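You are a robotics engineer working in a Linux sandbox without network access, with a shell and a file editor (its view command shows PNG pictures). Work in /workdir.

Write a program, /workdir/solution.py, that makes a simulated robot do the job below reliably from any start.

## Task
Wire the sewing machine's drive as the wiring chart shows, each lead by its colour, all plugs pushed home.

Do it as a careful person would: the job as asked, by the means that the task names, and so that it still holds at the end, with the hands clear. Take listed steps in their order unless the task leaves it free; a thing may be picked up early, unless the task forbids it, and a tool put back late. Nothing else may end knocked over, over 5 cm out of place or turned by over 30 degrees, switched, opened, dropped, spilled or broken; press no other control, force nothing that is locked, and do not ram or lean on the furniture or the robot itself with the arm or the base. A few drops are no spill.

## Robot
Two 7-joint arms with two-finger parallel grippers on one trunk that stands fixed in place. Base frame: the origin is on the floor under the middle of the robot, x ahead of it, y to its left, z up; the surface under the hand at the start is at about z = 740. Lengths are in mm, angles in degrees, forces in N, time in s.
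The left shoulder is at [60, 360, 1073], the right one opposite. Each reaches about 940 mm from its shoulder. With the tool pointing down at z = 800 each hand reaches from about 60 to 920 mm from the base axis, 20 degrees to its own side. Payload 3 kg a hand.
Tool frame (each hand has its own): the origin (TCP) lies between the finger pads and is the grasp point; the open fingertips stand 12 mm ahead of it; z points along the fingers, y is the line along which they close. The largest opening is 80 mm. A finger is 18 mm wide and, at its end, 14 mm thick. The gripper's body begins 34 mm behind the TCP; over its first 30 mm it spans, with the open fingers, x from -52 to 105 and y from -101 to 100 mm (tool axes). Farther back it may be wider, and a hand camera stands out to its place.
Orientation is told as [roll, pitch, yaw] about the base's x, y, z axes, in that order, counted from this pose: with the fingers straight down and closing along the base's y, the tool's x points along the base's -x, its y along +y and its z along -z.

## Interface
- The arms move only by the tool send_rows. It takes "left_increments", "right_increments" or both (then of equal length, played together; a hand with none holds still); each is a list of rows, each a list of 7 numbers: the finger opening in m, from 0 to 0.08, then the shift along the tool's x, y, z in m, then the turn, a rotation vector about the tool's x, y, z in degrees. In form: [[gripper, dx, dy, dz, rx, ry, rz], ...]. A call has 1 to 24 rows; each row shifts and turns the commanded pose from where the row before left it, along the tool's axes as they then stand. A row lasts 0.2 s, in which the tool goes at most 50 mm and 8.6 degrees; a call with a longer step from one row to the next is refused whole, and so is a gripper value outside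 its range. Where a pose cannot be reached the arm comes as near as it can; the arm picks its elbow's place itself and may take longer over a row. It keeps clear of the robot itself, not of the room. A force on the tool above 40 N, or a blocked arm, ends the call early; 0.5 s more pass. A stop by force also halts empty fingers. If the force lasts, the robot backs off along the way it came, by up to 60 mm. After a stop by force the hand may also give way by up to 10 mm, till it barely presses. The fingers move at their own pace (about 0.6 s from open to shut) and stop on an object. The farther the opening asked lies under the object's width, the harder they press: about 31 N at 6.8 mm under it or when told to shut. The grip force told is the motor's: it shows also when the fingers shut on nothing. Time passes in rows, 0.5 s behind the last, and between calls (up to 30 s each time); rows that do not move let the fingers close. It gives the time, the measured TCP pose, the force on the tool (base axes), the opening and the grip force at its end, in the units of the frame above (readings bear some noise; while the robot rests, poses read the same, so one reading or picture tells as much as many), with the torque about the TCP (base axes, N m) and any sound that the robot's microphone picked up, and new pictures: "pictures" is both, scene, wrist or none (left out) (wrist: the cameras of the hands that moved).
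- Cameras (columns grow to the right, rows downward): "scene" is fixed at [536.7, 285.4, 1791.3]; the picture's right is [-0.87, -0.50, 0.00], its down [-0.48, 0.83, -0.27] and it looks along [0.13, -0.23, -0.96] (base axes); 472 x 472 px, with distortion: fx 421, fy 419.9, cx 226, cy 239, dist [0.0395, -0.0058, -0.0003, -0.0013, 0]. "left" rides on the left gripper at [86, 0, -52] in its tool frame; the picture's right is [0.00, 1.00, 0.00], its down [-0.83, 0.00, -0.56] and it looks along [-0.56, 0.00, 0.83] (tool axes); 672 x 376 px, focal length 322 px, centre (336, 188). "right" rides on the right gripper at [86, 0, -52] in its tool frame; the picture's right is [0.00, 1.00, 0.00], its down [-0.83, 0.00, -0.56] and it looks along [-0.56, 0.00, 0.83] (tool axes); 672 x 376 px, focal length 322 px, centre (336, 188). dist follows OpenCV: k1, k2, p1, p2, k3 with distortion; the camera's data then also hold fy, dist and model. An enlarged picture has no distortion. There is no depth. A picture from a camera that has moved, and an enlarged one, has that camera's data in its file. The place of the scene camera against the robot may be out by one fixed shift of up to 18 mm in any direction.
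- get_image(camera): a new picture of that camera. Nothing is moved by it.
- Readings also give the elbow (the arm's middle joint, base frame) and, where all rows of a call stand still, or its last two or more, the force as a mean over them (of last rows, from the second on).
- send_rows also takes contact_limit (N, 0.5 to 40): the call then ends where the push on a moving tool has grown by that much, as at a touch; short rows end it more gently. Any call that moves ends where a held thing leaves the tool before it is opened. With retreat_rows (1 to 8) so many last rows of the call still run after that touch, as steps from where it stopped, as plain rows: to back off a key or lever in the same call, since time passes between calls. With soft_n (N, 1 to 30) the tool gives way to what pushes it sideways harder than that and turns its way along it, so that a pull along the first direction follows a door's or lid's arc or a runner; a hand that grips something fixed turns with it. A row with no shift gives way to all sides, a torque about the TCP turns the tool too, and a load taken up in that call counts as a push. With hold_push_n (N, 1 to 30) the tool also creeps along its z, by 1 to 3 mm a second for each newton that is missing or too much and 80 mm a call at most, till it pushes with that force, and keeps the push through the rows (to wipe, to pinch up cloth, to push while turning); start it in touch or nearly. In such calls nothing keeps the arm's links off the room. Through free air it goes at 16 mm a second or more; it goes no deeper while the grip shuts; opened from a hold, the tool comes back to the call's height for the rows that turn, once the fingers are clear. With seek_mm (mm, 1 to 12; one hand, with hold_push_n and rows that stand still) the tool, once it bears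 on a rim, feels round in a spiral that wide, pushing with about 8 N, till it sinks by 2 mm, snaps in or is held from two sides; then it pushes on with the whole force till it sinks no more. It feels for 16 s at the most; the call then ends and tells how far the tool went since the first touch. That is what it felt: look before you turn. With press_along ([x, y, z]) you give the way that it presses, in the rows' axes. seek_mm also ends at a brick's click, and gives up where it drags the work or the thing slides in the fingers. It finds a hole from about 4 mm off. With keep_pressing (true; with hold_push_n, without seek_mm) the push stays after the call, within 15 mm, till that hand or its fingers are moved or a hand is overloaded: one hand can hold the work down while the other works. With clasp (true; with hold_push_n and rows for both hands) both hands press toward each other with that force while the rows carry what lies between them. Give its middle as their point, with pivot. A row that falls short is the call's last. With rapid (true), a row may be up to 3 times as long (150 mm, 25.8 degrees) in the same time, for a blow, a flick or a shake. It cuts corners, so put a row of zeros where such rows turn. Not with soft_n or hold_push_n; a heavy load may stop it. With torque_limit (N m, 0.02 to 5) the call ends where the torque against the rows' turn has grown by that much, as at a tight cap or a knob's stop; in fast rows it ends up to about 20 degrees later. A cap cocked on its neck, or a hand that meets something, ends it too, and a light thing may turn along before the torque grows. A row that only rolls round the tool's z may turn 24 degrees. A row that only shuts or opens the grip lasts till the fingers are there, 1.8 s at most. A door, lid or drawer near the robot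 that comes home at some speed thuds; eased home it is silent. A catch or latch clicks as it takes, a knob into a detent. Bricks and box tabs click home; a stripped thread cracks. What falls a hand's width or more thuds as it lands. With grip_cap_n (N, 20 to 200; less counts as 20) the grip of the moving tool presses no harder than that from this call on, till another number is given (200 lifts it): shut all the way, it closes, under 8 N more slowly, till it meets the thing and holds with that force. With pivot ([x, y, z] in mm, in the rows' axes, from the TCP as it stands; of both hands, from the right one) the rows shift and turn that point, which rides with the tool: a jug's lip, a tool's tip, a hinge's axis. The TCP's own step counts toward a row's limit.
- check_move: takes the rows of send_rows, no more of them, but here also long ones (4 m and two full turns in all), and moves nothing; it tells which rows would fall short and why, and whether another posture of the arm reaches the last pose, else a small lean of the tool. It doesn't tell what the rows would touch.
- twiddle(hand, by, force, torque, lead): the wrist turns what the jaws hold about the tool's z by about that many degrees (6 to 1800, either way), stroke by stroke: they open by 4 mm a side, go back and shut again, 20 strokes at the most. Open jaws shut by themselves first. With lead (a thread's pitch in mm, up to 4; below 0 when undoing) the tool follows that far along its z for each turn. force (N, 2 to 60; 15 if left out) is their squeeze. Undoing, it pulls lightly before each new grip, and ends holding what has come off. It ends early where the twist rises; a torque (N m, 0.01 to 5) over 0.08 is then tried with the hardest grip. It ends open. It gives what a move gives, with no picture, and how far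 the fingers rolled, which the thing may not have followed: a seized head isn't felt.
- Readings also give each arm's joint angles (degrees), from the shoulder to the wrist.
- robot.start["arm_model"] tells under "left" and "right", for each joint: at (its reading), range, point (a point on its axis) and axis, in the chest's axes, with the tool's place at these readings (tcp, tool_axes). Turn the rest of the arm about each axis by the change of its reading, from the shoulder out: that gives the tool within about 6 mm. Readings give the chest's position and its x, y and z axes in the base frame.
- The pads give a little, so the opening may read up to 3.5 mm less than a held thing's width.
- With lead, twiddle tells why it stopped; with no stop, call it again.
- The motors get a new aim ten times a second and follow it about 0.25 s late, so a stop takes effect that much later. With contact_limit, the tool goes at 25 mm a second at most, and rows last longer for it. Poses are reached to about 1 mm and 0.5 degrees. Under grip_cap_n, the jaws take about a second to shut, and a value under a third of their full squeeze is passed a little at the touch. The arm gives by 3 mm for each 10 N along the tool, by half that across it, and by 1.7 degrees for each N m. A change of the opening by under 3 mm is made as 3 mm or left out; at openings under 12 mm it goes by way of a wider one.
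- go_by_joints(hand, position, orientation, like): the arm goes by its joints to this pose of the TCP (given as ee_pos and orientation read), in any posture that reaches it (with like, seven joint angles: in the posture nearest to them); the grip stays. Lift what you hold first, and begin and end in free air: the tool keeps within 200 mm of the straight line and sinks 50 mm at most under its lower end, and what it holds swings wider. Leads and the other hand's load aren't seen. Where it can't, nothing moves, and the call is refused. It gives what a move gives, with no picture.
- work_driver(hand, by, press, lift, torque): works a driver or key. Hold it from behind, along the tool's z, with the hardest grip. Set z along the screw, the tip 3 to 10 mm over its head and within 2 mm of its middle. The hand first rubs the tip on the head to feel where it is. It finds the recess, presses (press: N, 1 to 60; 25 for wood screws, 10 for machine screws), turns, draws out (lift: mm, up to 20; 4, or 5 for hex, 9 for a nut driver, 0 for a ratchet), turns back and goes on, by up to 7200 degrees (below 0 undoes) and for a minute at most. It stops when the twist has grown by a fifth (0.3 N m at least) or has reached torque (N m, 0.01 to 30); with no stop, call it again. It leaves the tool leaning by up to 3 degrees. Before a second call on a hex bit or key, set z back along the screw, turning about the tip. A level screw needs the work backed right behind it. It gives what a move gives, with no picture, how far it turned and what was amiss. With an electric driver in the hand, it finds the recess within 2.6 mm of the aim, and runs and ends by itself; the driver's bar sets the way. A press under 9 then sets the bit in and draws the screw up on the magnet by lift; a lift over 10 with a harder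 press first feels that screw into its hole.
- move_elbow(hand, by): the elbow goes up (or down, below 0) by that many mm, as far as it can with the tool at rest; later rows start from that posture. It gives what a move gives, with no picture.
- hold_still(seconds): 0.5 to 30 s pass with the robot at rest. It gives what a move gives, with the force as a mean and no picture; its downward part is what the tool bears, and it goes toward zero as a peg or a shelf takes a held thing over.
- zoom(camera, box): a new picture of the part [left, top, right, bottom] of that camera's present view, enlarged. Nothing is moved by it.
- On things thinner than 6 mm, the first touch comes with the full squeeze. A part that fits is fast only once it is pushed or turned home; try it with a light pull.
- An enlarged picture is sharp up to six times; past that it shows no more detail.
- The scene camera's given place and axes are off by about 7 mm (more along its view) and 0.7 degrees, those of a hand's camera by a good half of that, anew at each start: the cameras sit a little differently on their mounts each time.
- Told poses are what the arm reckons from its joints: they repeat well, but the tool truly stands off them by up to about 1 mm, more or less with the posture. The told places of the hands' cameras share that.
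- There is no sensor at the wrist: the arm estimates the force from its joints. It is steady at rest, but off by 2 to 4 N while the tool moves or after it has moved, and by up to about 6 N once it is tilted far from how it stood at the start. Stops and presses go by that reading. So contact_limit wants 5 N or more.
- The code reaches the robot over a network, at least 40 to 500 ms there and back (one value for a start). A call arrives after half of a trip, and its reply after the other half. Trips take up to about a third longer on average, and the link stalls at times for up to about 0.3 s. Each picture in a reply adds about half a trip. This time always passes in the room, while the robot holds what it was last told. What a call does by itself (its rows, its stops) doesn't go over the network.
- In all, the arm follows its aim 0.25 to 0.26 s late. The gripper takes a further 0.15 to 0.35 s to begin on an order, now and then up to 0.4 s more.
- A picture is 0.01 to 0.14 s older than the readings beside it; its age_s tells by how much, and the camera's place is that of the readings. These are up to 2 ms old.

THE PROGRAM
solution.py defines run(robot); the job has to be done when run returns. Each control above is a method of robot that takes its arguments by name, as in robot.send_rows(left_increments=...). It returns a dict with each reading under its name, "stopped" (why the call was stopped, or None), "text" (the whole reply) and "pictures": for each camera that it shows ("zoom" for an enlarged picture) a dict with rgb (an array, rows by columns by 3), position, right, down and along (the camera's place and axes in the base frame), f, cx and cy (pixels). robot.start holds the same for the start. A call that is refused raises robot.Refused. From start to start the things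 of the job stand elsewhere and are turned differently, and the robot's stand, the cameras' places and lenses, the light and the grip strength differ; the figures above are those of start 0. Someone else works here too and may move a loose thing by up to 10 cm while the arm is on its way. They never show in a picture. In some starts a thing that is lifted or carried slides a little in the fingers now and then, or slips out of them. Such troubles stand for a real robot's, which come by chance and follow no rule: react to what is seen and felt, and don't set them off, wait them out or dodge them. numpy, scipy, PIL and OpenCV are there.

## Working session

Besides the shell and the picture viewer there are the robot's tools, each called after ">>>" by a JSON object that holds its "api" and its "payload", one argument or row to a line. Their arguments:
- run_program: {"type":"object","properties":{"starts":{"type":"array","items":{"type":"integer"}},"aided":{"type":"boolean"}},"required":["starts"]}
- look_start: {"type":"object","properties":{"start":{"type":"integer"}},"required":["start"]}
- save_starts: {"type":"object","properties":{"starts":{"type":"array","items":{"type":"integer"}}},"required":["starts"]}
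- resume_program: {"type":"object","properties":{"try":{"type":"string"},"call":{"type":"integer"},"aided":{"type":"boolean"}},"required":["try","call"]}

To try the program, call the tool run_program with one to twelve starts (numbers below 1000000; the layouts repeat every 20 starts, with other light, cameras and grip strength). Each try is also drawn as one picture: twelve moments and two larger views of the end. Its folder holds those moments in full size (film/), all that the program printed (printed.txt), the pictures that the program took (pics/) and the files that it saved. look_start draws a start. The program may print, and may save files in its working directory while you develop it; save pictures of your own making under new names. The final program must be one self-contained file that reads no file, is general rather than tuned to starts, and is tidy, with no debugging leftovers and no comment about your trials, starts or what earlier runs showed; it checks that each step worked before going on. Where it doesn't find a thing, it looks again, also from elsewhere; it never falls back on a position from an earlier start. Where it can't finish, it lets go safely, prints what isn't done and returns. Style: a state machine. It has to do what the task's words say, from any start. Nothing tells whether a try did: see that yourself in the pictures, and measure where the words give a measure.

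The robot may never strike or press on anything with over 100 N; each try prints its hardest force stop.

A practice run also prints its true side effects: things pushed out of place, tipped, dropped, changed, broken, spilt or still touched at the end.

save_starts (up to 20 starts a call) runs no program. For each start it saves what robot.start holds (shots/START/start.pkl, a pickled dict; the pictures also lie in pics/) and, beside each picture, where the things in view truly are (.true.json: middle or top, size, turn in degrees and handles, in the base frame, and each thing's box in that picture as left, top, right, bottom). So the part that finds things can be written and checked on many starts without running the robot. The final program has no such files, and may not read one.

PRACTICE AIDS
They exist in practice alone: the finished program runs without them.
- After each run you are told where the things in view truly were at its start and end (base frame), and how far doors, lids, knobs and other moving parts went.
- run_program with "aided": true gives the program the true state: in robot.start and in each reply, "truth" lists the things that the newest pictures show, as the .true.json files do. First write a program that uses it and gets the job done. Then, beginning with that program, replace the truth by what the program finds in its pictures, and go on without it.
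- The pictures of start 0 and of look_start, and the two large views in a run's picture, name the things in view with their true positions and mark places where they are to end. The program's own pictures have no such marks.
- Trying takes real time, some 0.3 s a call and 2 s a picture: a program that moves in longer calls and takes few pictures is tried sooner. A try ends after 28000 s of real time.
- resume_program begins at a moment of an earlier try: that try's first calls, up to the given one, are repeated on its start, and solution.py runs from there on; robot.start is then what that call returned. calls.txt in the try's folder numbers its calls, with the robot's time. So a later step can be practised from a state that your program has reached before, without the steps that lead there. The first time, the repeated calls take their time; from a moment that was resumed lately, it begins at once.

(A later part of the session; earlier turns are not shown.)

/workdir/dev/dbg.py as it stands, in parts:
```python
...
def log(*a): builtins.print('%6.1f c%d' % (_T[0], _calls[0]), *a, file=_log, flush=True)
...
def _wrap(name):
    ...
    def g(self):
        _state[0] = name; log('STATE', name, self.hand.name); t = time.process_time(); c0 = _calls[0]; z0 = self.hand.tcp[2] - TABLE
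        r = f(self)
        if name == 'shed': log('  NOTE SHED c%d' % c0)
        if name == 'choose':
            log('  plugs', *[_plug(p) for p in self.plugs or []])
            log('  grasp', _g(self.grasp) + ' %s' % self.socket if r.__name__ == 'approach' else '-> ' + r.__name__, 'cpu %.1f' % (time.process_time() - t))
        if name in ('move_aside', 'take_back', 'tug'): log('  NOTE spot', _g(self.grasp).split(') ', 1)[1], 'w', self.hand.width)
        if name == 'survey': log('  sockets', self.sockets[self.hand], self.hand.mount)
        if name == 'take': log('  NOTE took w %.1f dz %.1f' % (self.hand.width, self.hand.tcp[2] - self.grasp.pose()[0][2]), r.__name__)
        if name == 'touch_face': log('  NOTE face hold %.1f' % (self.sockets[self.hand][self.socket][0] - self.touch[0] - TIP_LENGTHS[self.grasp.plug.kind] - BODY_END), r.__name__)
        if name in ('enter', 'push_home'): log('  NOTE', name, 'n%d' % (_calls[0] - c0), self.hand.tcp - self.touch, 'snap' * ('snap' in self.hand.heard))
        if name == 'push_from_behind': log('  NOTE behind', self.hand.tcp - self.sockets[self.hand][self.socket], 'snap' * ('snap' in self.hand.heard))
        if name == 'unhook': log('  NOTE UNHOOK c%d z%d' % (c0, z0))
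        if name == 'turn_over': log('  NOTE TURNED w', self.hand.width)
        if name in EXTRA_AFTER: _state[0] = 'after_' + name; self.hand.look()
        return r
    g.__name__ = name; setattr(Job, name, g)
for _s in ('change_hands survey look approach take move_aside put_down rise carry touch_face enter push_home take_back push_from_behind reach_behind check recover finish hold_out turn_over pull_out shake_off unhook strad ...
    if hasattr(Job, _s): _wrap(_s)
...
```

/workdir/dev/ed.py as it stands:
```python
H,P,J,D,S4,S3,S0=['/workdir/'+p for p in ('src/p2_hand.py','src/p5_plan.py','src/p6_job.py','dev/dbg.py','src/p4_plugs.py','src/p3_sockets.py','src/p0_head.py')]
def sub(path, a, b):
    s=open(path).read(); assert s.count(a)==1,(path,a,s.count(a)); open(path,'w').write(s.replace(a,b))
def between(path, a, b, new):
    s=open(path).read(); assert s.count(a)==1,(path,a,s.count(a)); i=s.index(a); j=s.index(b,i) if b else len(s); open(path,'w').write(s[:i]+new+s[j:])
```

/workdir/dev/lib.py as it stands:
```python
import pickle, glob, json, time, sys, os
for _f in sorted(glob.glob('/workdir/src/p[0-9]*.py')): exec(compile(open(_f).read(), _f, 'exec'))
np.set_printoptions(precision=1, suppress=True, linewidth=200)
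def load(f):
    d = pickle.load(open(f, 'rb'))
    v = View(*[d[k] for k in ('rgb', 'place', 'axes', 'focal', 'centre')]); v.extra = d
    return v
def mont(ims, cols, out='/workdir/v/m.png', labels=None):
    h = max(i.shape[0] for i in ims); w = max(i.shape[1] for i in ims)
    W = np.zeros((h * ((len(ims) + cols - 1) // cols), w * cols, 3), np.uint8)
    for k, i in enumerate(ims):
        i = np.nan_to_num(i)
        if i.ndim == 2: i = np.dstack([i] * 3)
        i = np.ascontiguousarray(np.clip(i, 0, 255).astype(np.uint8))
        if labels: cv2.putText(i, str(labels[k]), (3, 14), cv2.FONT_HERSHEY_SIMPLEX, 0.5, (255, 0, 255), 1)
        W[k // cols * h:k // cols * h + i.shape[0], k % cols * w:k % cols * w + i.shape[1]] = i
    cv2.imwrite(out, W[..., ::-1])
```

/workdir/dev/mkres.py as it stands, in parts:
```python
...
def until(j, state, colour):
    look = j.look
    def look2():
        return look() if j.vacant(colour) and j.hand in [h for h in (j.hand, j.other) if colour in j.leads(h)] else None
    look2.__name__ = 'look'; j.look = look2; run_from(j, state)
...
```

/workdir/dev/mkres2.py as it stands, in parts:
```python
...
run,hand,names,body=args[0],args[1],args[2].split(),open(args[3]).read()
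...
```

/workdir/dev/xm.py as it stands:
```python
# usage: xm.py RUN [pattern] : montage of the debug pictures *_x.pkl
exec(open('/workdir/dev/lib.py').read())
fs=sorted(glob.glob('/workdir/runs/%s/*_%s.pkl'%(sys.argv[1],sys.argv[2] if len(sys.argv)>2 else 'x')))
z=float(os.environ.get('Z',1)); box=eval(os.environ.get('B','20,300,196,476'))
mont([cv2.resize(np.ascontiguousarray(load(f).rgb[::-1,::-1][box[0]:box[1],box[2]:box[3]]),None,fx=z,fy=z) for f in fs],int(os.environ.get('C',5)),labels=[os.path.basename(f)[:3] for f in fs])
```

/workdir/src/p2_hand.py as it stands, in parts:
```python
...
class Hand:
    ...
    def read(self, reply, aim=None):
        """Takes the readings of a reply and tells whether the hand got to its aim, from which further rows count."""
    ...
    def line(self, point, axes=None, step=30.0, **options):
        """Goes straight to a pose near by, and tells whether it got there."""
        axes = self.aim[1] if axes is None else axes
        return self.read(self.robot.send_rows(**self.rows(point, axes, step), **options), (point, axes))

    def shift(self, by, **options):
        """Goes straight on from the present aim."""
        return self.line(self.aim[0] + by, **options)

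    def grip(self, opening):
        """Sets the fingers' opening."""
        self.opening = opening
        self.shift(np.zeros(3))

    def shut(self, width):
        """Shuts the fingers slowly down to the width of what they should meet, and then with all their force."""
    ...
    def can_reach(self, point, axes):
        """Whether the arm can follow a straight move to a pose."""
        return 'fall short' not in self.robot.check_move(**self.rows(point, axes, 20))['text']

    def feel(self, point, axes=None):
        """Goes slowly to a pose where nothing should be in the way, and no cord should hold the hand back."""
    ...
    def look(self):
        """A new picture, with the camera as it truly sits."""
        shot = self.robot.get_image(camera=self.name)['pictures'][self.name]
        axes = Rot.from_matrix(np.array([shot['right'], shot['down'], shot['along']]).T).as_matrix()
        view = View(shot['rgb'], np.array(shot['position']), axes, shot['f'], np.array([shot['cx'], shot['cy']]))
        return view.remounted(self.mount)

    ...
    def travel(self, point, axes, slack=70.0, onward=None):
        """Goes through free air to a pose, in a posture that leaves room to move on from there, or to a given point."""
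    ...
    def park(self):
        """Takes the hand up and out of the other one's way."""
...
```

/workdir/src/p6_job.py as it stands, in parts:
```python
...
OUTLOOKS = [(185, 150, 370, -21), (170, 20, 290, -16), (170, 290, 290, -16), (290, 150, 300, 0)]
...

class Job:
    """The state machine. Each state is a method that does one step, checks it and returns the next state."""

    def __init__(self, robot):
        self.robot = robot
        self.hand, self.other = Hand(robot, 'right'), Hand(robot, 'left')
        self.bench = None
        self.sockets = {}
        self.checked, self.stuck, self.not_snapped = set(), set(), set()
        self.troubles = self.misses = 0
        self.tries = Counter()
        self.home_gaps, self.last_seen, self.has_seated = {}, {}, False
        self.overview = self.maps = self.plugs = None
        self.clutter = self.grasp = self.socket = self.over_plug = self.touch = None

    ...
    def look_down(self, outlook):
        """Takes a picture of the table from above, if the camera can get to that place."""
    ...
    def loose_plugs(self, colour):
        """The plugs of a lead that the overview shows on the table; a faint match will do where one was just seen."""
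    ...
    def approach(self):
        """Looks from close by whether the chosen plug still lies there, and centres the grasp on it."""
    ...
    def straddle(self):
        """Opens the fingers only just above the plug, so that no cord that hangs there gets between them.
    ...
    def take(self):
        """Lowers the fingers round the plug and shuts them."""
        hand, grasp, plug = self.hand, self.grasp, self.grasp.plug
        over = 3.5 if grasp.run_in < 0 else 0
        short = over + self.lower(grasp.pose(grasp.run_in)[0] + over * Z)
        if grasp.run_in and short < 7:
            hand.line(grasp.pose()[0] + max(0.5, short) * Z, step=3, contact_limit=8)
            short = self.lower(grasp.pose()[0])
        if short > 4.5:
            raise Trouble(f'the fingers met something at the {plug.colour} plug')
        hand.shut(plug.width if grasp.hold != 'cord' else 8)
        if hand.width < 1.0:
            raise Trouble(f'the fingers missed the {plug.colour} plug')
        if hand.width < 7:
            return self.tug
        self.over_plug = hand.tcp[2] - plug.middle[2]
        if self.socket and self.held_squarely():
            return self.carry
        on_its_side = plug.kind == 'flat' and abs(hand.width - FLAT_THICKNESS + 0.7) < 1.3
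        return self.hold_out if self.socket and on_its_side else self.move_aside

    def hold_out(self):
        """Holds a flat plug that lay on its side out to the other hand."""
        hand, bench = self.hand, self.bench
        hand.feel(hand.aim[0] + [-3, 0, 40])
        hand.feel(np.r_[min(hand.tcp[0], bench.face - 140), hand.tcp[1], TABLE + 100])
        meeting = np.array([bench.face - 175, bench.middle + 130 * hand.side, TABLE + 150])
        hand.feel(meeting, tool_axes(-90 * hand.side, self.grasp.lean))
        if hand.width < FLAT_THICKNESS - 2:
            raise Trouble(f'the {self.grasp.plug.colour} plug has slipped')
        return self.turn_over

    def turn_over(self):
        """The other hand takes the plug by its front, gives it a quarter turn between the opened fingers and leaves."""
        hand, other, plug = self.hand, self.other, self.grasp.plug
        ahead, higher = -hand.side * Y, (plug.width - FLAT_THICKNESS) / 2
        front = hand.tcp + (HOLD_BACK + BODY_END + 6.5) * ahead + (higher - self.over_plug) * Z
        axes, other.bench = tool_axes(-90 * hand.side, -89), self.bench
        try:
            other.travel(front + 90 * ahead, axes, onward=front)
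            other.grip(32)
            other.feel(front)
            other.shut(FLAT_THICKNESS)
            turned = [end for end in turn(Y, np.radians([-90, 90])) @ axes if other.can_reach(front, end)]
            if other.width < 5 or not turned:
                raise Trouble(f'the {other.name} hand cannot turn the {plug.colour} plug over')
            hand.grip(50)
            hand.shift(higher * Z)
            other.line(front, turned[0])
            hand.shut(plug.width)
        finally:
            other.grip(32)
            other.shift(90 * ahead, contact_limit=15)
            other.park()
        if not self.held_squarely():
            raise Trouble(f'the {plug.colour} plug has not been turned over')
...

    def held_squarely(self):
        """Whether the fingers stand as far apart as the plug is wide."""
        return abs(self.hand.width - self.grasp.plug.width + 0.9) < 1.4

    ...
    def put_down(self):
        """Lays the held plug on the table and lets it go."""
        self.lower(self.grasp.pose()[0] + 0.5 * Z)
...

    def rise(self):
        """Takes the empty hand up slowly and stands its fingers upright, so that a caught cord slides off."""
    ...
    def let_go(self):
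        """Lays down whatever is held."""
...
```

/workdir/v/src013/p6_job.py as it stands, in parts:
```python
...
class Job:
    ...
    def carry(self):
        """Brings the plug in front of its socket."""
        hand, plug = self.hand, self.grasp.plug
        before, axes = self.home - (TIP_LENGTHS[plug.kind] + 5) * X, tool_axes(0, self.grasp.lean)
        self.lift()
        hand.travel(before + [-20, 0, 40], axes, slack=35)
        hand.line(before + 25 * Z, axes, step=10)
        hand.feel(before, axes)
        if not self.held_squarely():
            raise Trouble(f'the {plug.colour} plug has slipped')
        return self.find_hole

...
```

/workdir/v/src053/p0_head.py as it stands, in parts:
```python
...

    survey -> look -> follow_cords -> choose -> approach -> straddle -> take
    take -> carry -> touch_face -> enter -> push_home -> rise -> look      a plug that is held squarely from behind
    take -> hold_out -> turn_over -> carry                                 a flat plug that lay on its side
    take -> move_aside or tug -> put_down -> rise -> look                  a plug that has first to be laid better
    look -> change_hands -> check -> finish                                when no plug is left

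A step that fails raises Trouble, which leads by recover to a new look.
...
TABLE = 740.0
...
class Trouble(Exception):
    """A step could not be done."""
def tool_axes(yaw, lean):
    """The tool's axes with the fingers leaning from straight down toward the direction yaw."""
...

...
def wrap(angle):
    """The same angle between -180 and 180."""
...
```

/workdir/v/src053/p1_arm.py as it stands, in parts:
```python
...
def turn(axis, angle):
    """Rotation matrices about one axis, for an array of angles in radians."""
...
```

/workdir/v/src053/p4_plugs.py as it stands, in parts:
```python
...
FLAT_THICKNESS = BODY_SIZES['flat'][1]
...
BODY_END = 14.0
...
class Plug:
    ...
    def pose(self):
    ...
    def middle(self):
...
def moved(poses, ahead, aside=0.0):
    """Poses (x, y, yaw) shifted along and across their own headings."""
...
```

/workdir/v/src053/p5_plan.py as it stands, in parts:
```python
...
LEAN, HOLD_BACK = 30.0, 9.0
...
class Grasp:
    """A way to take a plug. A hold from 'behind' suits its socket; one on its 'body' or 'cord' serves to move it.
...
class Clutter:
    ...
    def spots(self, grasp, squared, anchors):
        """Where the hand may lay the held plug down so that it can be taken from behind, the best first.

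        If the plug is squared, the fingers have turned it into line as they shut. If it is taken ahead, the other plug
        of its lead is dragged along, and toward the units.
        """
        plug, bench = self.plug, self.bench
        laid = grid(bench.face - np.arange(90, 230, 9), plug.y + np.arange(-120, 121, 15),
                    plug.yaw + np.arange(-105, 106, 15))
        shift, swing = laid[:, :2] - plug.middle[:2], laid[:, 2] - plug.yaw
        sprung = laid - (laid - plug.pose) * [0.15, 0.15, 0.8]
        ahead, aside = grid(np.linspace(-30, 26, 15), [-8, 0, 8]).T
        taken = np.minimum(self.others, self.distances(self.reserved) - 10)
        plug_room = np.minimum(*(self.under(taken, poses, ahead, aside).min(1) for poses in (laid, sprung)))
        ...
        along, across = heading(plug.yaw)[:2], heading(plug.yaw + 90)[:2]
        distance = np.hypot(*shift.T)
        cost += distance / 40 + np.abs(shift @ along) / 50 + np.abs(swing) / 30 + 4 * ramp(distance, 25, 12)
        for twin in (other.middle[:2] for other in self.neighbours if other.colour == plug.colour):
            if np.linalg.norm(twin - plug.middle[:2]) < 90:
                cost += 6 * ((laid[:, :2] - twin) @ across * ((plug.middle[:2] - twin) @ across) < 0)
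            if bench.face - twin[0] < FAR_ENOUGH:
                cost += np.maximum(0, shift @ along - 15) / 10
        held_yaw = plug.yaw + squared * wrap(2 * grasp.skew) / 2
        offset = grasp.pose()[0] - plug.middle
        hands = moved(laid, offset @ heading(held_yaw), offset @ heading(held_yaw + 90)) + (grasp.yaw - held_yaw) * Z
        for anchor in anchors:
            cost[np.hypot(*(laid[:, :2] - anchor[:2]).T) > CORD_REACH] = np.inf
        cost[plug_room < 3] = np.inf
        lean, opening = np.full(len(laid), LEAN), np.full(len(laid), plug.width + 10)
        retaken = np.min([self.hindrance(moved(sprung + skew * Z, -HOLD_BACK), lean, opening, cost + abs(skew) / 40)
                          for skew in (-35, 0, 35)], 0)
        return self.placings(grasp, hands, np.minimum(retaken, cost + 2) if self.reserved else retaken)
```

View /workdir/v/m.png

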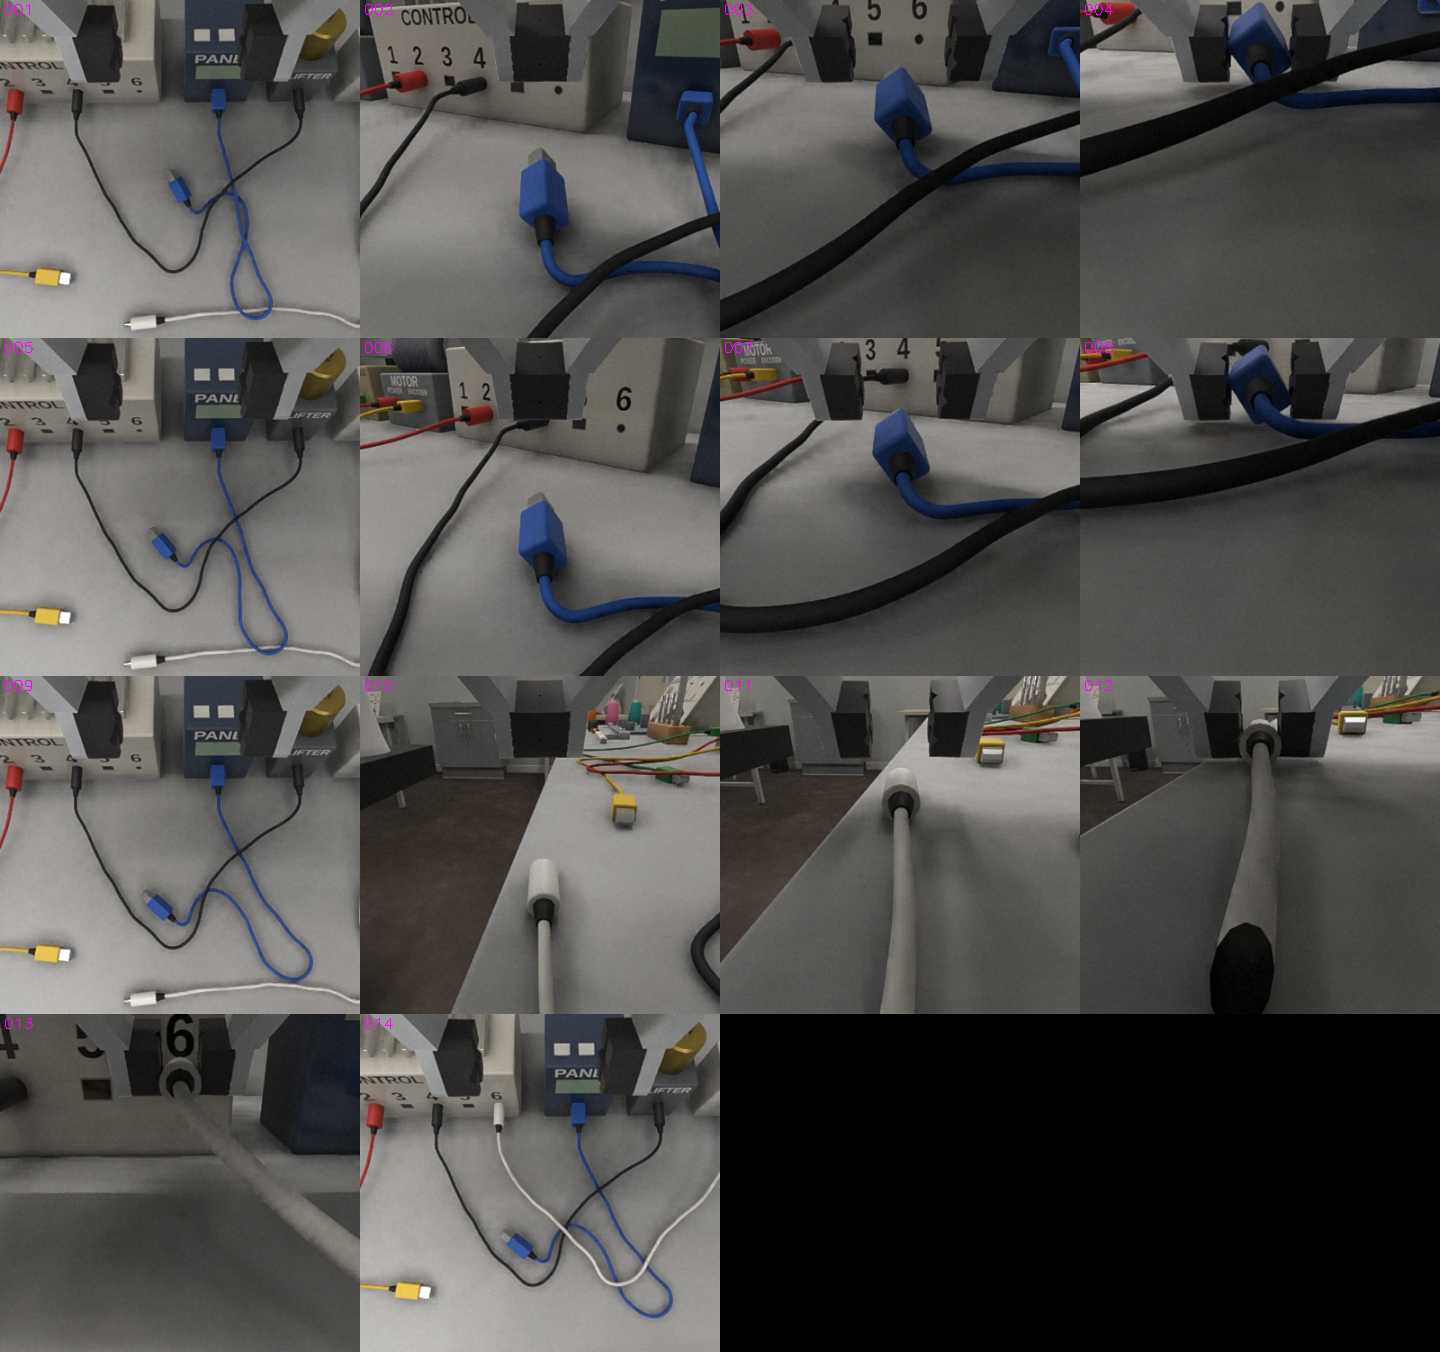

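```bash
cd /workdir && python - <<'E'
exec(open('/workdir/dev/ed.py').read())
sub(P,'''        If the plug is squared, the fingers have turned it into line as they shut. If it is taken ahead, the other plug
        of its lead is dragged along, and toward the units.
''','''        If the plug is squared, the fingers have turned it into line as they shut; if not, a kink in its cord may prop
        it on an edge. If it is taken ahead, the other plug of its lead is dragged along, and toward the units.
''')
sub(P,'''        held_yaw = plug.yaw + squared * wrap(2 * grasp.skew) / 2
''','''        if not squared and len(self.cord) > 6 and abs(wrap(self.cord[6, 2] - plug.yaw)) > 50:
            off_line = laid - moved(self.cord[6:7], 90)
            cost += np.hypot(*off_line[:, :2].T) / 12 + np.abs(wrap(off_line[:, 2])) / 8
        held_yaw = plug.yaw + squared * wrap(2 * grasp.skew) / 2
''')
E
cat > dev/g.py <<'E'
def go(j):
    global EXTRA_AFTER
    EXTRA_AFTER = ('take',)
    j.tries['white'] = 99
    until(j, j.look, 'blue')
E
python dev/mkres2.py 054_start159 right 'not 1 3 5 6' dev/g.py
```

```text
1701 solution.py
```

>>> {"api": "resume_program", "payload": {
  "try": "054_start159",
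  "call": 599
}}

```text
start 159: the program ran to its end; ended at 1595 s after 290 calls; force stops 0; side effects: none; picture: runs/059_start159/film.png
truly, at the start (base frame, mm): red lead middle [709.0, 181.0, 743.0]; red plug middle [707.0, 37.0, 749.0], turned -8.0 degrees; red plug middle [671.0, 42.0, 749.0], turned -8.0 degrees; yellow lead middle [551.0, 190.0, 743.0]; yellow plug middle [556.0, 47.0, 747.0], turned -4.0 degrees; yellow plug middle [520.0, 48.0, 747.0], turned -6.0 degrees; green lead middle [580.0, 274.0, 744.0]; green plug middle [637.0, 147.0, 747.0], turned 11.0 degrees; green plug middle [599.0, 125.0, 747.0], turned 14.0 degrees; blue lead middle [709.0, -267.0, 743.0]; blue plug middle [681.0, -123.0, 747.0], turned 36.0 degrees; blue plug middle [652.0, -144.0, 747.0], turned 36.0 degrees; black lead middle [614.0, -171.0, 743.0]; black plug middle [640.0, -33.0, 746.0], turned 29.0 degrees; black plug middle [609.0, -50.0, 746.0], turned 29.0 degrees; white lead middle [496.0, -166.0, 743.0]
truly, at the end (base frame, mm): red lead middle [602.0, 209.0, 756.0]; red plug middle [732.0, 305.0, 774.0], turned 90.0 degrees; red plug middle [732.0, 109.0, 773.0], turned 90.0 degrees; yellow lead middle [556.0, 229.0, 750.0]; yellow plug middle [732.0, 245.0, 774.0], turned 90.0 degrees; yellow plug middle [521.0, 54.0, 747.0], turned -6.0 degrees; green lead middle [559.0, 360.0, 748.0]; green plug middle [732.0, 415.0, 774.0], turned 90.0 degrees; green plug middle [588.0, 177.0, 747.0], turned 20.0 degrees; blue lead middle [615.0, -82.0, 762.0]; blue plug middle [733.0, -147.0, 774.0], turned -90.0 degrees; blue plug middle [732.0, -8.0, 774.0], turned -91.0 degrees; black lead middle [615.0, -94.0, 757.0]; black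 plug middle [730.0, -247.0, 774.0], turned -91.0 degrees; black plug middle [731.0, 30.0, 774.0], turned -89.0 degrees; white plug middle [731.0, -335.0, 774.0], turned -90.0 degrees
END t=1594 vacant ['1', '3', '6'] troubles 0
```

```bash
cd /workdir && r=$(ls runs | grep start159 | tail -1); echo $r; grep -E "NOTE|PRINT|heard|grasp" runs/$r/log.txt | cut -c1-150 | tail -50; B=0,376,136,536 C=4 Z=0.8 python dev/xm.py $r '*'
```

```text
059_start159
1084.5 c2   grasp blue(622.6 -97.7 29 m0.91) BEHIND (615 -102 29) sk0 ln30 op25 c0.4 5 cpu 0.5
1103.4 c13   NOTE took w 20.4 dz 0.7 move_aside
1110.8 c18   NOTE spot BEHIND (588 -76 119) sk0 ln30 op25 c5.6 w 20.4
1130.7 c29   grasp blue(602.6 -59.9 66 m0.86) BEHIND (599 -68 66) sk0 ln30 op25 c0.4 5 cpu 0.4
1149.2 c39   NOTE took w 20.4 dz -0.2 move_aside
1156.2 c44   NOTE spot BEHIND (582 -50 141) sk0 ln30 op25 c6.5 w 20.4
1175.7 c54   grasp blue(593.9 -37.0 82 m0.77) BEHIND (593 -46 82) sk0 ln30 op25 c1.8 5 cpu 0.4
1194.5 c65   NOTE took w 20.0 dz 2.0 move_aside
1200.1 c70   NOTE spot BEHIND (621 -46 82) sk0 ln30 op25 c0.7 w 20.0
1218.5 c80   grasp blue(628.2 -36.7 58 m0.89) BEHIND (624 -44 58) sk0 ln30 op25 c0.4 5 cpu 0.4
1237.5 c91   NOTE took w 20.0 dz 0.6 move_aside
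1244.0 c96   NOTE spot BEHIND (598 -44 118) sk0 ln30 op25 c7.2 w 20.0
1262.6 c106   grasp blue(609.4 -31.5 72 m0.83) BEHIND (607 -40 72) sk0 ln30 op23 c1.9 5 cpu 0.4
1281.2 c117   NOTE took w 20.4 dz 1.4 move_aside
1288.2 c122   NOTE spot BEHIND (556 -21 148) sk0 ln30 op23 c7.3 w 20.4
1308.4 c133   grasp blue(566.0 -2.7 98 m0.91) BEHIND (567 -12 98) sk0 ln30 op25 c0.4 5 cpu 0.4
1327.7 c144   NOTE took w 20.0 dz 0.6 move_aside
1333.2 c149   NOTE spot BEHIND (540 -27 98) sk0 ln30 op25 c1.3 w 20.0
1352.3 c159   grasp blue(539.9 -15.4 106 m0.91) BEHIND (542 -24 106) sk0 ln30 op25 c0.4 5 cpu 0.4
1368.8 c167   NOTE took w 18.9 dz 0.1 move_aside
1374.0 c172   NOTE spot BEHIND (523 -39 106) sk0 ln30 op25 c0.9 w 18.9
1393.6 c182   grasp blue(519.7 -28.1 126 m0.83) BEHIND (525 -35 126) sk0 ln30 op25 c0.4 5 cpu 0.4
1411.0 c190   NOTE took w 20.0 dz -0.3 move_aside
1417.7 c195   NOTE spot BEHIND (529 -55 201) sk0 ln30 op25 c9.5 w 20.0
1438.9 c206   grasp blue(529.2 -20.1 126 m0.78) BEHIND (535 -27 126) sk0 ln30 op25 c0.4 5 cpu 0.4
1457.8 c216   NOTE took w 20.7 dz -0.3 move_aside
1464.0 c221   NOTE spot BEHIND (530 -50 186) sk0 ln30 op25 c7.4 w 20.7
1485.6 c232   grasp blue(540.9 -15.4 110 m0.94) BEHIND (546 -21 132) sk22 ln30 op35 c1.9 5 cpu 0.3
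1502.5 c240   NOTE took w 13.3 dz -0.1 hold_out
1543.4 c261   NOTE TURNED w 16.6
1569.6 c276   NOTE face hold 12.6 enter
1573.3 c277   NOTE enter n1 [ 7.  -0.4  0.4] 
1577.2 c281     send r  [720.0, -7.9, 782.6] [0.1, -29.7, 0.0] F [-12.3, -4.3, 1.4] w 16.6 16.7 J [ 49  55 -22  95   0   9  39] heard: snap
1580.5 c284   NOTE push_home n7 [14.9 -1.4  1.9] snap
```

View /workdir/v/m.png

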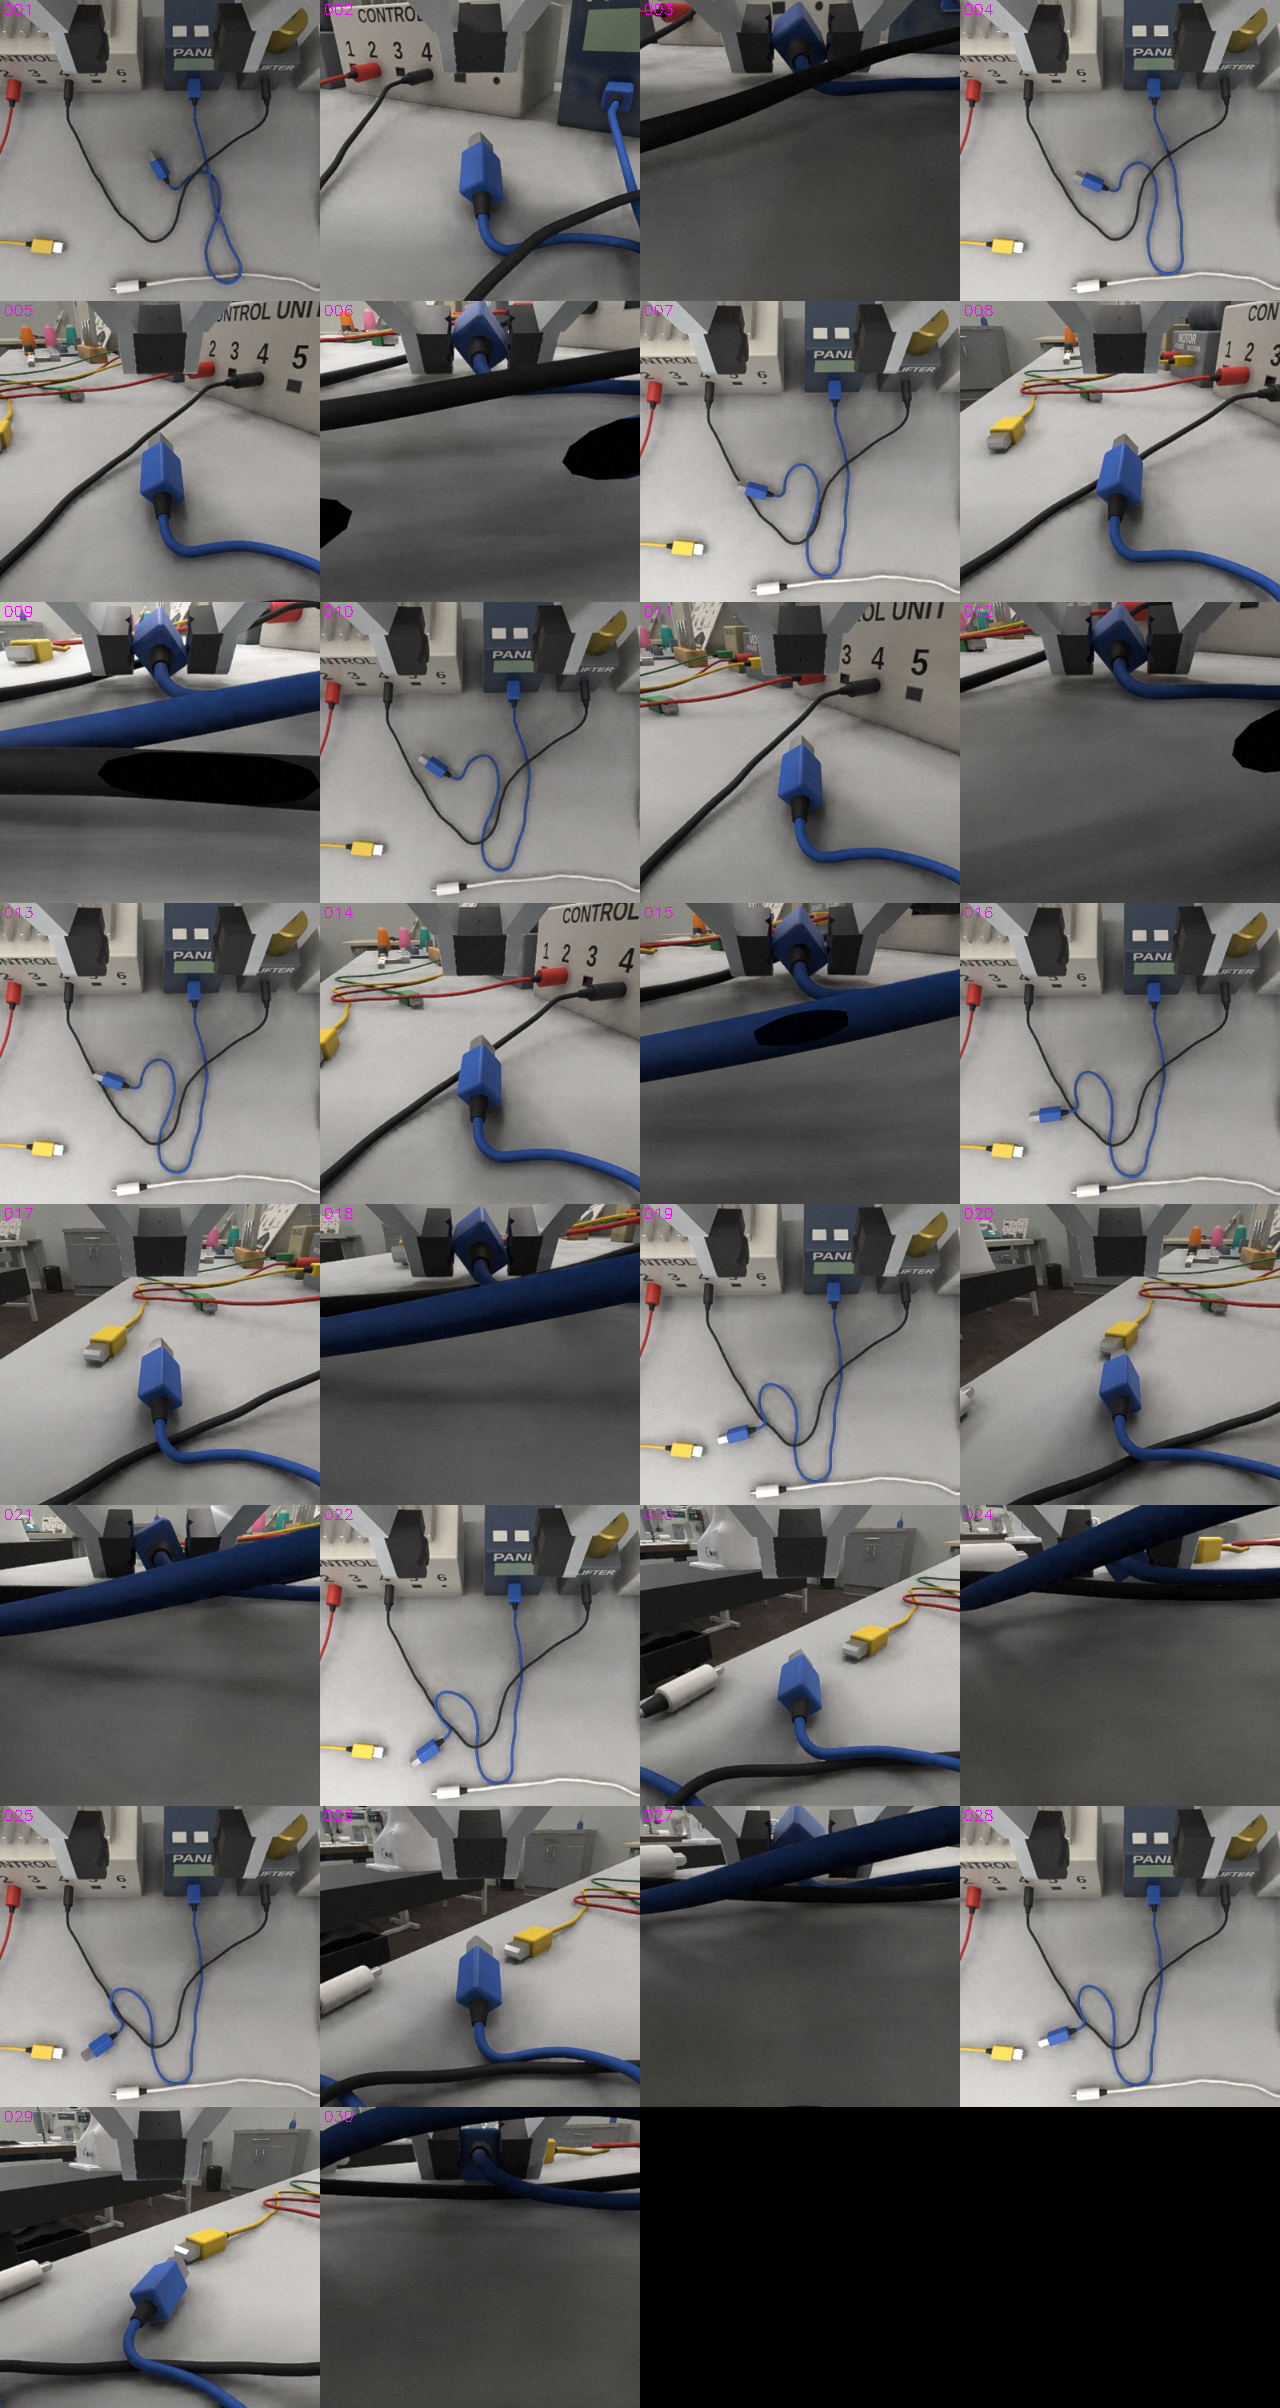

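```bash
cd /workdir && cp v/src053/p5_plan.py src/p5_plan.py && for f in runs/03[5-9]_*/log.txt runs/04[0-3]_*/log.txt runs/052*/log.txt; do grep -E "  grasp |NOTE took" $f | grep -B1 "took.*move_aside" | grep -A1 -E "BEHIND.* [a-z0-9]+ cpu" | grep -A1 -v -E "None|took|^--" | grep -v "^--" | paste - - | sed -E 's/ +/ /g; s/\([^)]*\)//g' | sed "s|^|$(echo $f | cut -d/ -f2) |"; done | cut -c1-170
```

```text
042_start43  522.5 c286 grasp red BEHIND  sk38 ln30 op40 c3.1 power cpu 0.6	 540.2 c295 NOTE took w 29.4 dz -0.2 move_aside
042_start49  483.8 c298 grasp red BEHIND  sk45 ln30 op52 c4.2 power cpu 0.8	 503.5 c308 NOTE took w 30.2 dz -0.2 move_aside
042_start58  507.6 c294 grasp yellow BEHIND  sk0 ln30 op23 c10.9 encoder cpu 0.9	 528.4 c303 NOTE took w 17.6 dz -0.2 move_aside
042_start64  533.8 c314 grasp red BEHIND  sk38 ln30 op40 c3.3 power cpu 0.6	 550.4 c323 NOTE took w 29.4 dz 0.0 move_aside
043_start54  517.8 c287 grasp red BEHIND  sk45 ln30 op56 c5.2 power cpu 1.7	 538.2 c297 NOTE took w 29.7 dz 1.4 move_aside
043_start60  470.1 c238 grasp red BEHIND  sk38 ln30 op44 c3.2 power cpu 0.6	 489.9 c247 NOTE took w 29.6 dz -0.1 move_aside
043_start60  987.9 c509 grasp green BEHIND  sk0 ln30 op55 c10.1 3 cpu 3.6	1009.9 c518 NOTE took w 18.0 dz -0.4 move_aside
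043_start72  422.7 c260 grasp red BEHIND  sk38 ln30 op40 c2.8 power cpu 0.6	 438.4 c269 NOTE took w 29.1 dz 0.5 move_aside
043_start78  568.5 c308 grasp yellow BEHIND  sk0 ln30 op23 c11.9 encoder cpu 0.9	 591.4 c317 NOTE took w 19.2 dz 3.0 move_aside
043_start84  605.8 c299 grasp red BEHIND  sk45 ln30 op56 c6.9 power cpu 1.2	 630.1 c309 NOTE took w 29.4 dz 0.2 move_aside
043_start84 1088.0 c541 grasp yellow BEHIND  sk8 ln30 op29 RUN-24 c4.2 1 cpu 1.5	1129.3 c552 NOTE took w 26.0 dz 0.4 move_aside
043_start84 1154.9 c566 grasp yellow BEHIND  sk0 ln30 op29 RUN-24 c4.2 1 cpu 1.7	1195.5 c576 NOTE took w 26.0 dz 0.5 move_aside
052_start106  452.8 c262 grasp red BEHIND  sk45 ln30 op56 c6.1 power cpu 1.0	 471.2 c271 NOTE took w 29.2 dz -0.2 move_aside
```

```bash
cd /workdir && cat > dev/g.py <<'E'
def go(j):
    for skew, aside, op in (22.5,0,35),(-22.5,0,35),(30,0,39),(-30,0,39),(0,6,39),(0,-6,39),(15,0,31),(-15,0,31),(37.5,0,43),(-37.5,0,43):
        j.look_down(OUTLOOKS[0]); plug = j.loose_plugs('blue')[0]
        x, y, yaw = moved((plug.pose + skew * Z)[None], (skew / 17) ** 2 - HOLD_BACK, aside)[0]
        j.grasp = Grasp(plug, 'behind', x, y, yaw, 30, op, skew, 0, 0); j.socket = '5'
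        try:
            j.approach(); j.straddle(); j.take()
            log('  NOTE RESULT', skew, aside, j.hand.width); _state[0] = 'x'; j.hand.look()
            j.put_down()
        except Trouble as t:
            log('  NOTE RESULT', skew, aside, t); j.let_go()
        j.rise()
E
python dev/mkres2.py 054_start159 right 'not 1 3 5 6' dev/g.py
```

```text
1698 solution.py
```

>>> {"api": "resume_program", "payload": {
  "try": "054_start159",
  "call": 599
}}

```text
start 159: the program ran to its end; ended at 1417 s after 197 calls; force stops 0; side effects: none; picture: runs/060_start159/film.png
truly, at the start (base frame, mm): red lead middle [709.0, 181.0, 743.0]; red plug middle [707.0, 37.0, 749.0], turned -8.0 degrees; red plug middle [671.0, 42.0, 749.0], turned -8.0 degrees; yellow lead middle [551.0, 190.0, 743.0]; yellow plug middle [556.0, 47.0, 747.0], turned -4.0 degrees; yellow plug middle [520.0, 48.0, 747.0], turned -6.0 degrees; green lead middle [580.0, 274.0, 744.0]; green plug middle [637.0, 147.0, 747.0], turned 11.0 degrees; green plug middle [599.0, 125.0, 747.0], turned 14.0 degrees; blue lead middle [709.0, -267.0, 743.0]; blue plug middle [681.0, -123.0, 747.0], turned 36.0 degrees; blue plug middle [652.0, -144.0, 747.0], turned 36.0 degrees; black lead middle [614.0, -171.0, 743.0]; black plug middle [640.0, -33.0, 746.0], turned 29.0 degrees; black plug middle [609.0, -50.0, 746.0], turned 29.0 degrees; white lead middle [496.0, -166.0, 743.0]
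truly, at the end (base frame, mm): red lead middle [602.0, 209.0, 756.0]; red plug middle [732.0, 305.0, 774.0], turned 90.0 degrees; red plug middle [732.0, 109.0, 773.0], turned 90.0 degrees; yellow lead middle [556.0, 229.0, 750.0]; yellow plug middle [732.0, 245.0, 774.0], turned 90.0 degrees; yellow plug middle [521.0, 54.0, 747.0], turned -6.0 degrees; green lead middle [559.0, 360.0, 748.0]; green plug middle [732.0, 415.0, 774.0], turned 90.0 degrees; green plug middle [588.0, 177.0, 747.0], turned 20.0 degrees; blue lead middle [588.0, -146.0, 748.0]; blue plug middle [733.0, -147.0, 774.0], turned -90.0 degrees; blue plug middle [671.0, -77.0, 751.0], turned -87.0 degrees; black lead middle [615.0, -96.0, 756.0]; black plug middle [730.0, -247.0, 774.0], turned -91.0 degrees; black plug middle [731.0, 30.0, 774.0], turned -89.0 degrees; white lead middle [535.0, -261.0, 748.0]
```

```bash
cd /workdir && r=$(ls runs | grep start159 | tail -1); echo $r; grep -E "RESULT|PRINT" runs/$r/log.txt | cut -c1-150 | tail -50; B=0,150,216,456 C=5 Z=1.2 python dev/xm.py $r x
```

```text
060_start159
1103.3 c13   NOTE RESULT 22.5 0 19.2
1126.4 c27   NOTE RESULT -22.5 0 the blue plug is not where it was seen
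1157.8 c45   NOTE RESULT 30 0 20.4
1181.3 c59   NOTE RESULT -30 0 the blue plug is not where it was seen
1212.9 c77   NOTE RESULT 0 6 20.4
1248.8 c99   NOTE RESULT 0 -6 19.6
1290.6 c122   NOTE RESULT 15 0 20.0
1326.6 c144   NOTE RESULT -15 0 20.0
1363.7 c167   NOTE RESULT 37.5 0 20.7
1400.6 c188   NOTE RESULT -37.5 0 13.3
```

View /workdir/v/m.png

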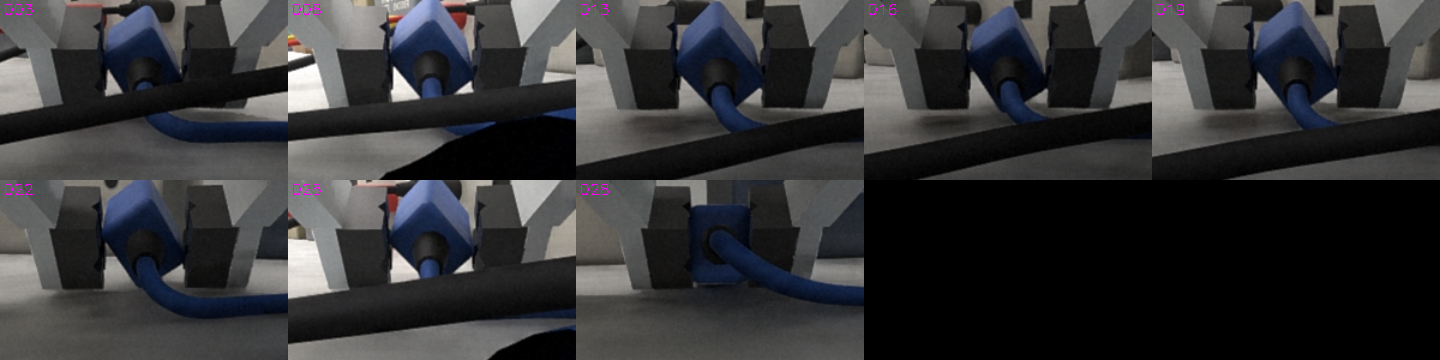

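```bash
cd /workdir && python - <<'E'
exec(open('/workdir/dev/ed.py').read())
between(J,'''        self.over_plug = hand.tcp[2] - plug.middle[2]
''','''    def held_squarely(self):''','''        self.over_plug = hand.tcp[2] - plug.middle[2]
        return self.sort

    def sort(self):
        """Tells from the fingers' opening how the plug is held, and so what is to be done with it.

        A flat plug on an edge feels like one with a cord pinched beside it, so it is turned over only every other time.
        """
        hand, plug = self.hand, self.grasp.plug
        if self.socket and self.held_squarely():
            return self.carry
        if self.socket and plug.kind == 'flat' and FLAT_THICKNESS - 2 < hand.width < plug.width + 5:
            on_edge = hand.width > plug.width
            self.tries['edge', plug.colour] += on_edge
            if not on_edge or self.tries['edge', plug.colour] % 2 == 0:
                self.over_plug -= 5 if on_edge else (plug.width - FLAT_THICKNESS) / 2
                return self.hold_out
        return self.move_aside

    def hold_out(self):
        """Holds a flat plug that did not lie on its face out to the other hand."""
        hand, bench = self.hand, self.bench
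        hand.feel(hand.aim[0] + [-3, 0, 40])
        hand.feel(np.r_[min(hand.tcp[0], bench.face - 140), hand.tcp[1], TABLE + 100])
        meeting = np.array([bench.face - 175, bench.middle + 130 * hand.side, TABLE + 150])
        hand.feel(meeting, tool_axes(-90 * hand.side, self.grasp.lean))
        self.tries['turn'] = 0
        return self.turn_over

    def turn_over(self):
        """The other hand takes the plug's front from above and below, rolls it between the opened fingers and leaves."""
        hand, other, plug = self.hand, self.other, self.grasp.plug
        self.tries['turn'] += 1
        if hand.width < FLAT_THICKNESS - 2 or self.tries['turn'] > 3:
            raise Trouble(f'the {plug.colour} plug has not been turned over')
        ahead, usual = -hand.side * Y, self.grasp.pose()[0][2] - plug.middle[2]
        front = hand.tcp + (HOLD_BACK + BODY_END + 6.5) * ahead - self.over_plug * Z
        level, other.bench = tool_axes(-90 * hand.side, -89), self.bench
        try:
            other.travel(front + 90 * ahead, level, onward=front)
            other.grip(44)
            rolls = [roll for roll in np.radians([-90, 90]) if other.can_reach(front, turn(Y, roll)[0] @ level)]
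            if rolls:
                other.line(other.aim[0], turn(Y, rolls[0])[0] @ level)
                other.feel(front)
                other.shut(plug.width)
            if not 5 < other.width < 30:
                raise Trouble(f'the {other.name} hand cannot take the {plug.colour} plug')
            hand.grip(50)
            hand.shift((usual - self.over_plug) * Z)
            self.over_plug = usual
            other.grip(0)
            other.line(front, turn(Y, rolls[0] * roll_share(other.width))[0] @ level)
            hand.shut(plug.width)
        finally:
            other.grip(36)
            other.shift(90 * ahead, contact_limit=15)
            other.park()
        hand.grip(0)
        return self.carry if self.held_squarely() else self.turn_over

''')
sub(J,'''class Job:
''','''def roll_share(opening):
    """How far from level, in quarter turns, fingers that hold a flat plug at an opening stand when it lies flat."""
    return 1 if opening < FLAT_THICKNESS + 0.8 else 0 if opening < FLAT_THICKNESS + 3.8 else 0.5


class Job:
''')
sub(S0,'''    survey -> look -> follow_cords -> choose -> approach -> straddle -> take
    take -> carry -> touch_face -> enter -> push_home -> rise -> look      a plug that is held squarely from behind
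    take -> hold_out -> turn_over -> carry                                 a flat plug that lay on its side
    take -> move_aside or tug -> put_down -> rise -> look                  a plug that has first to be laid better
    look -> change_hands -> check -> finish                                when no plug is left
''','''    survey -> look -> follow_cords -> choose -> approach -> straddle -> take -> sort
    sort -> carry -> touch_face -> enter -> push_home -> rise -> look      a plug that is held squarely from behind
    sort -> hold_out -> turn_over -> carry                                 a flat plug that did not lie on its face
    sort -> move_aside or tug -> put_down -> rise -> look                  a plug that has first to be laid better
    push_home -> push_from_behind -> pull_out -> shake_off -> carry        as far as needed, if it does not snap home
    look -> change_hands -> check -> finish                                when no plug is left
''')
sub(J,'''        if hand.width < 7:
            return self.tug
        self.over_plug''','''        self.over_plug''')
sub(J,'''        hand, plug = self.hand, self.grasp.plug
        if self.socket and self.held_squarely():
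''','''        hand, plug = self.hand, self.grasp.plug
        if hand.width < 7:
            return self.tug
        if self.socket and self.held_squarely():
''')
sub(D," hold_out turn_over "," sort hold_out turn_over ")
sub(D,"if name == 'take': log","if name == 'sort': log")
E
cat > dev/g.py <<'E'
_rs = roll_share
def roll_share(w):
    log('  NOTE other holds', w, _rs(w)); return _rs(w)
def go(j):
    global EXTRA_AFTER
    EXTRA_AFTER = ('hold_out', 'turn_over', 'carry')
    j.tries['white'] = 99
    until(j, j.look, 'blue')
E
python dev/mkres2.py 054_start159 right 'not 1 3 5 6' dev/g.py
```

```text
1722 solution.py
```

>>> {"api": "resume_program", "payload": {
  "try": "054_start159",
  "call": 599
}}

```text
start 159: the program ran to its end; ended at 1284 s after 114 calls; force stops 0; side effects: none; picture: runs/061_start159/film.png
truly, at the start (base frame, mm): red lead middle [709.0, 181.0, 743.0]; red plug middle [707.0, 37.0, 749.0], turned -8.0 degrees; red plug middle [671.0, 42.0, 749.0], turned -8.0 degrees; yellow lead middle [551.0, 190.0, 743.0]; yellow plug middle [556.0, 47.0, 747.0], turned -4.0 degrees; yellow plug middle [520.0, 48.0, 747.0], turned -6.0 degrees; green lead middle [580.0, 274.0, 744.0]; green plug middle [637.0, 147.0, 747.0], turned 11.0 degrees; green plug middle [599.0, 125.0, 747.0], turned 14.0 degrees; blue lead middle [709.0, -267.0, 743.0]; blue plug middle [681.0, -123.0, 747.0], turned 36.0 degrees; blue plug middle [652.0, -144.0, 747.0], turned 36.0 degrees; black lead middle [614.0, -171.0, 743.0]; black plug middle [640.0, -33.0, 746.0], turned 29.0 degrees; black plug middle [609.0, -50.0, 746.0], turned 29.0 degrees; white lead middle [496.0, -166.0, 743.0]
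truly, at the end (base frame, mm): red lead middle [602.0, 209.0, 756.0]; red plug middle [732.0, 305.0, 774.0], turned 90.0 degrees; red plug middle [732.0, 109.0, 773.0], turned 90.0 degrees; yellow lead middle [556.0, 229.0, 750.0]; yellow plug middle [732.0, 245.0, 774.0], turned 90.0 degrees; yellow plug middle [521.0, 54.0, 747.0], turned -6.0 degrees; green lead middle [559.0, 360.0, 748.0]; green plug middle [732.0, 415.0, 774.0], turned 90.0 degrees; green plug middle [588.0, 177.0, 747.0], turned 20.0 degrees; blue lead middle [605.0, -74.0, 753.0]; blue plug middle [733.0, -147.0, 774.0], turned -90.0 degrees; blue plug middle [732.0, -8.0, 774.0], turned 90.0 degrees; black lead middle [616.0, -94.0, 759.0]; black plug middle [730.0, -247.0, 774.0], turned -91.0 degrees; black plug middle [731.0, 30.0, 774.0], turned -89.0 degrees; white plug middle [731.0, -335.0, 774.0], turned -90.0 degrees
END t=1284 vacant ['1', '3', '6'] troubles 0
```

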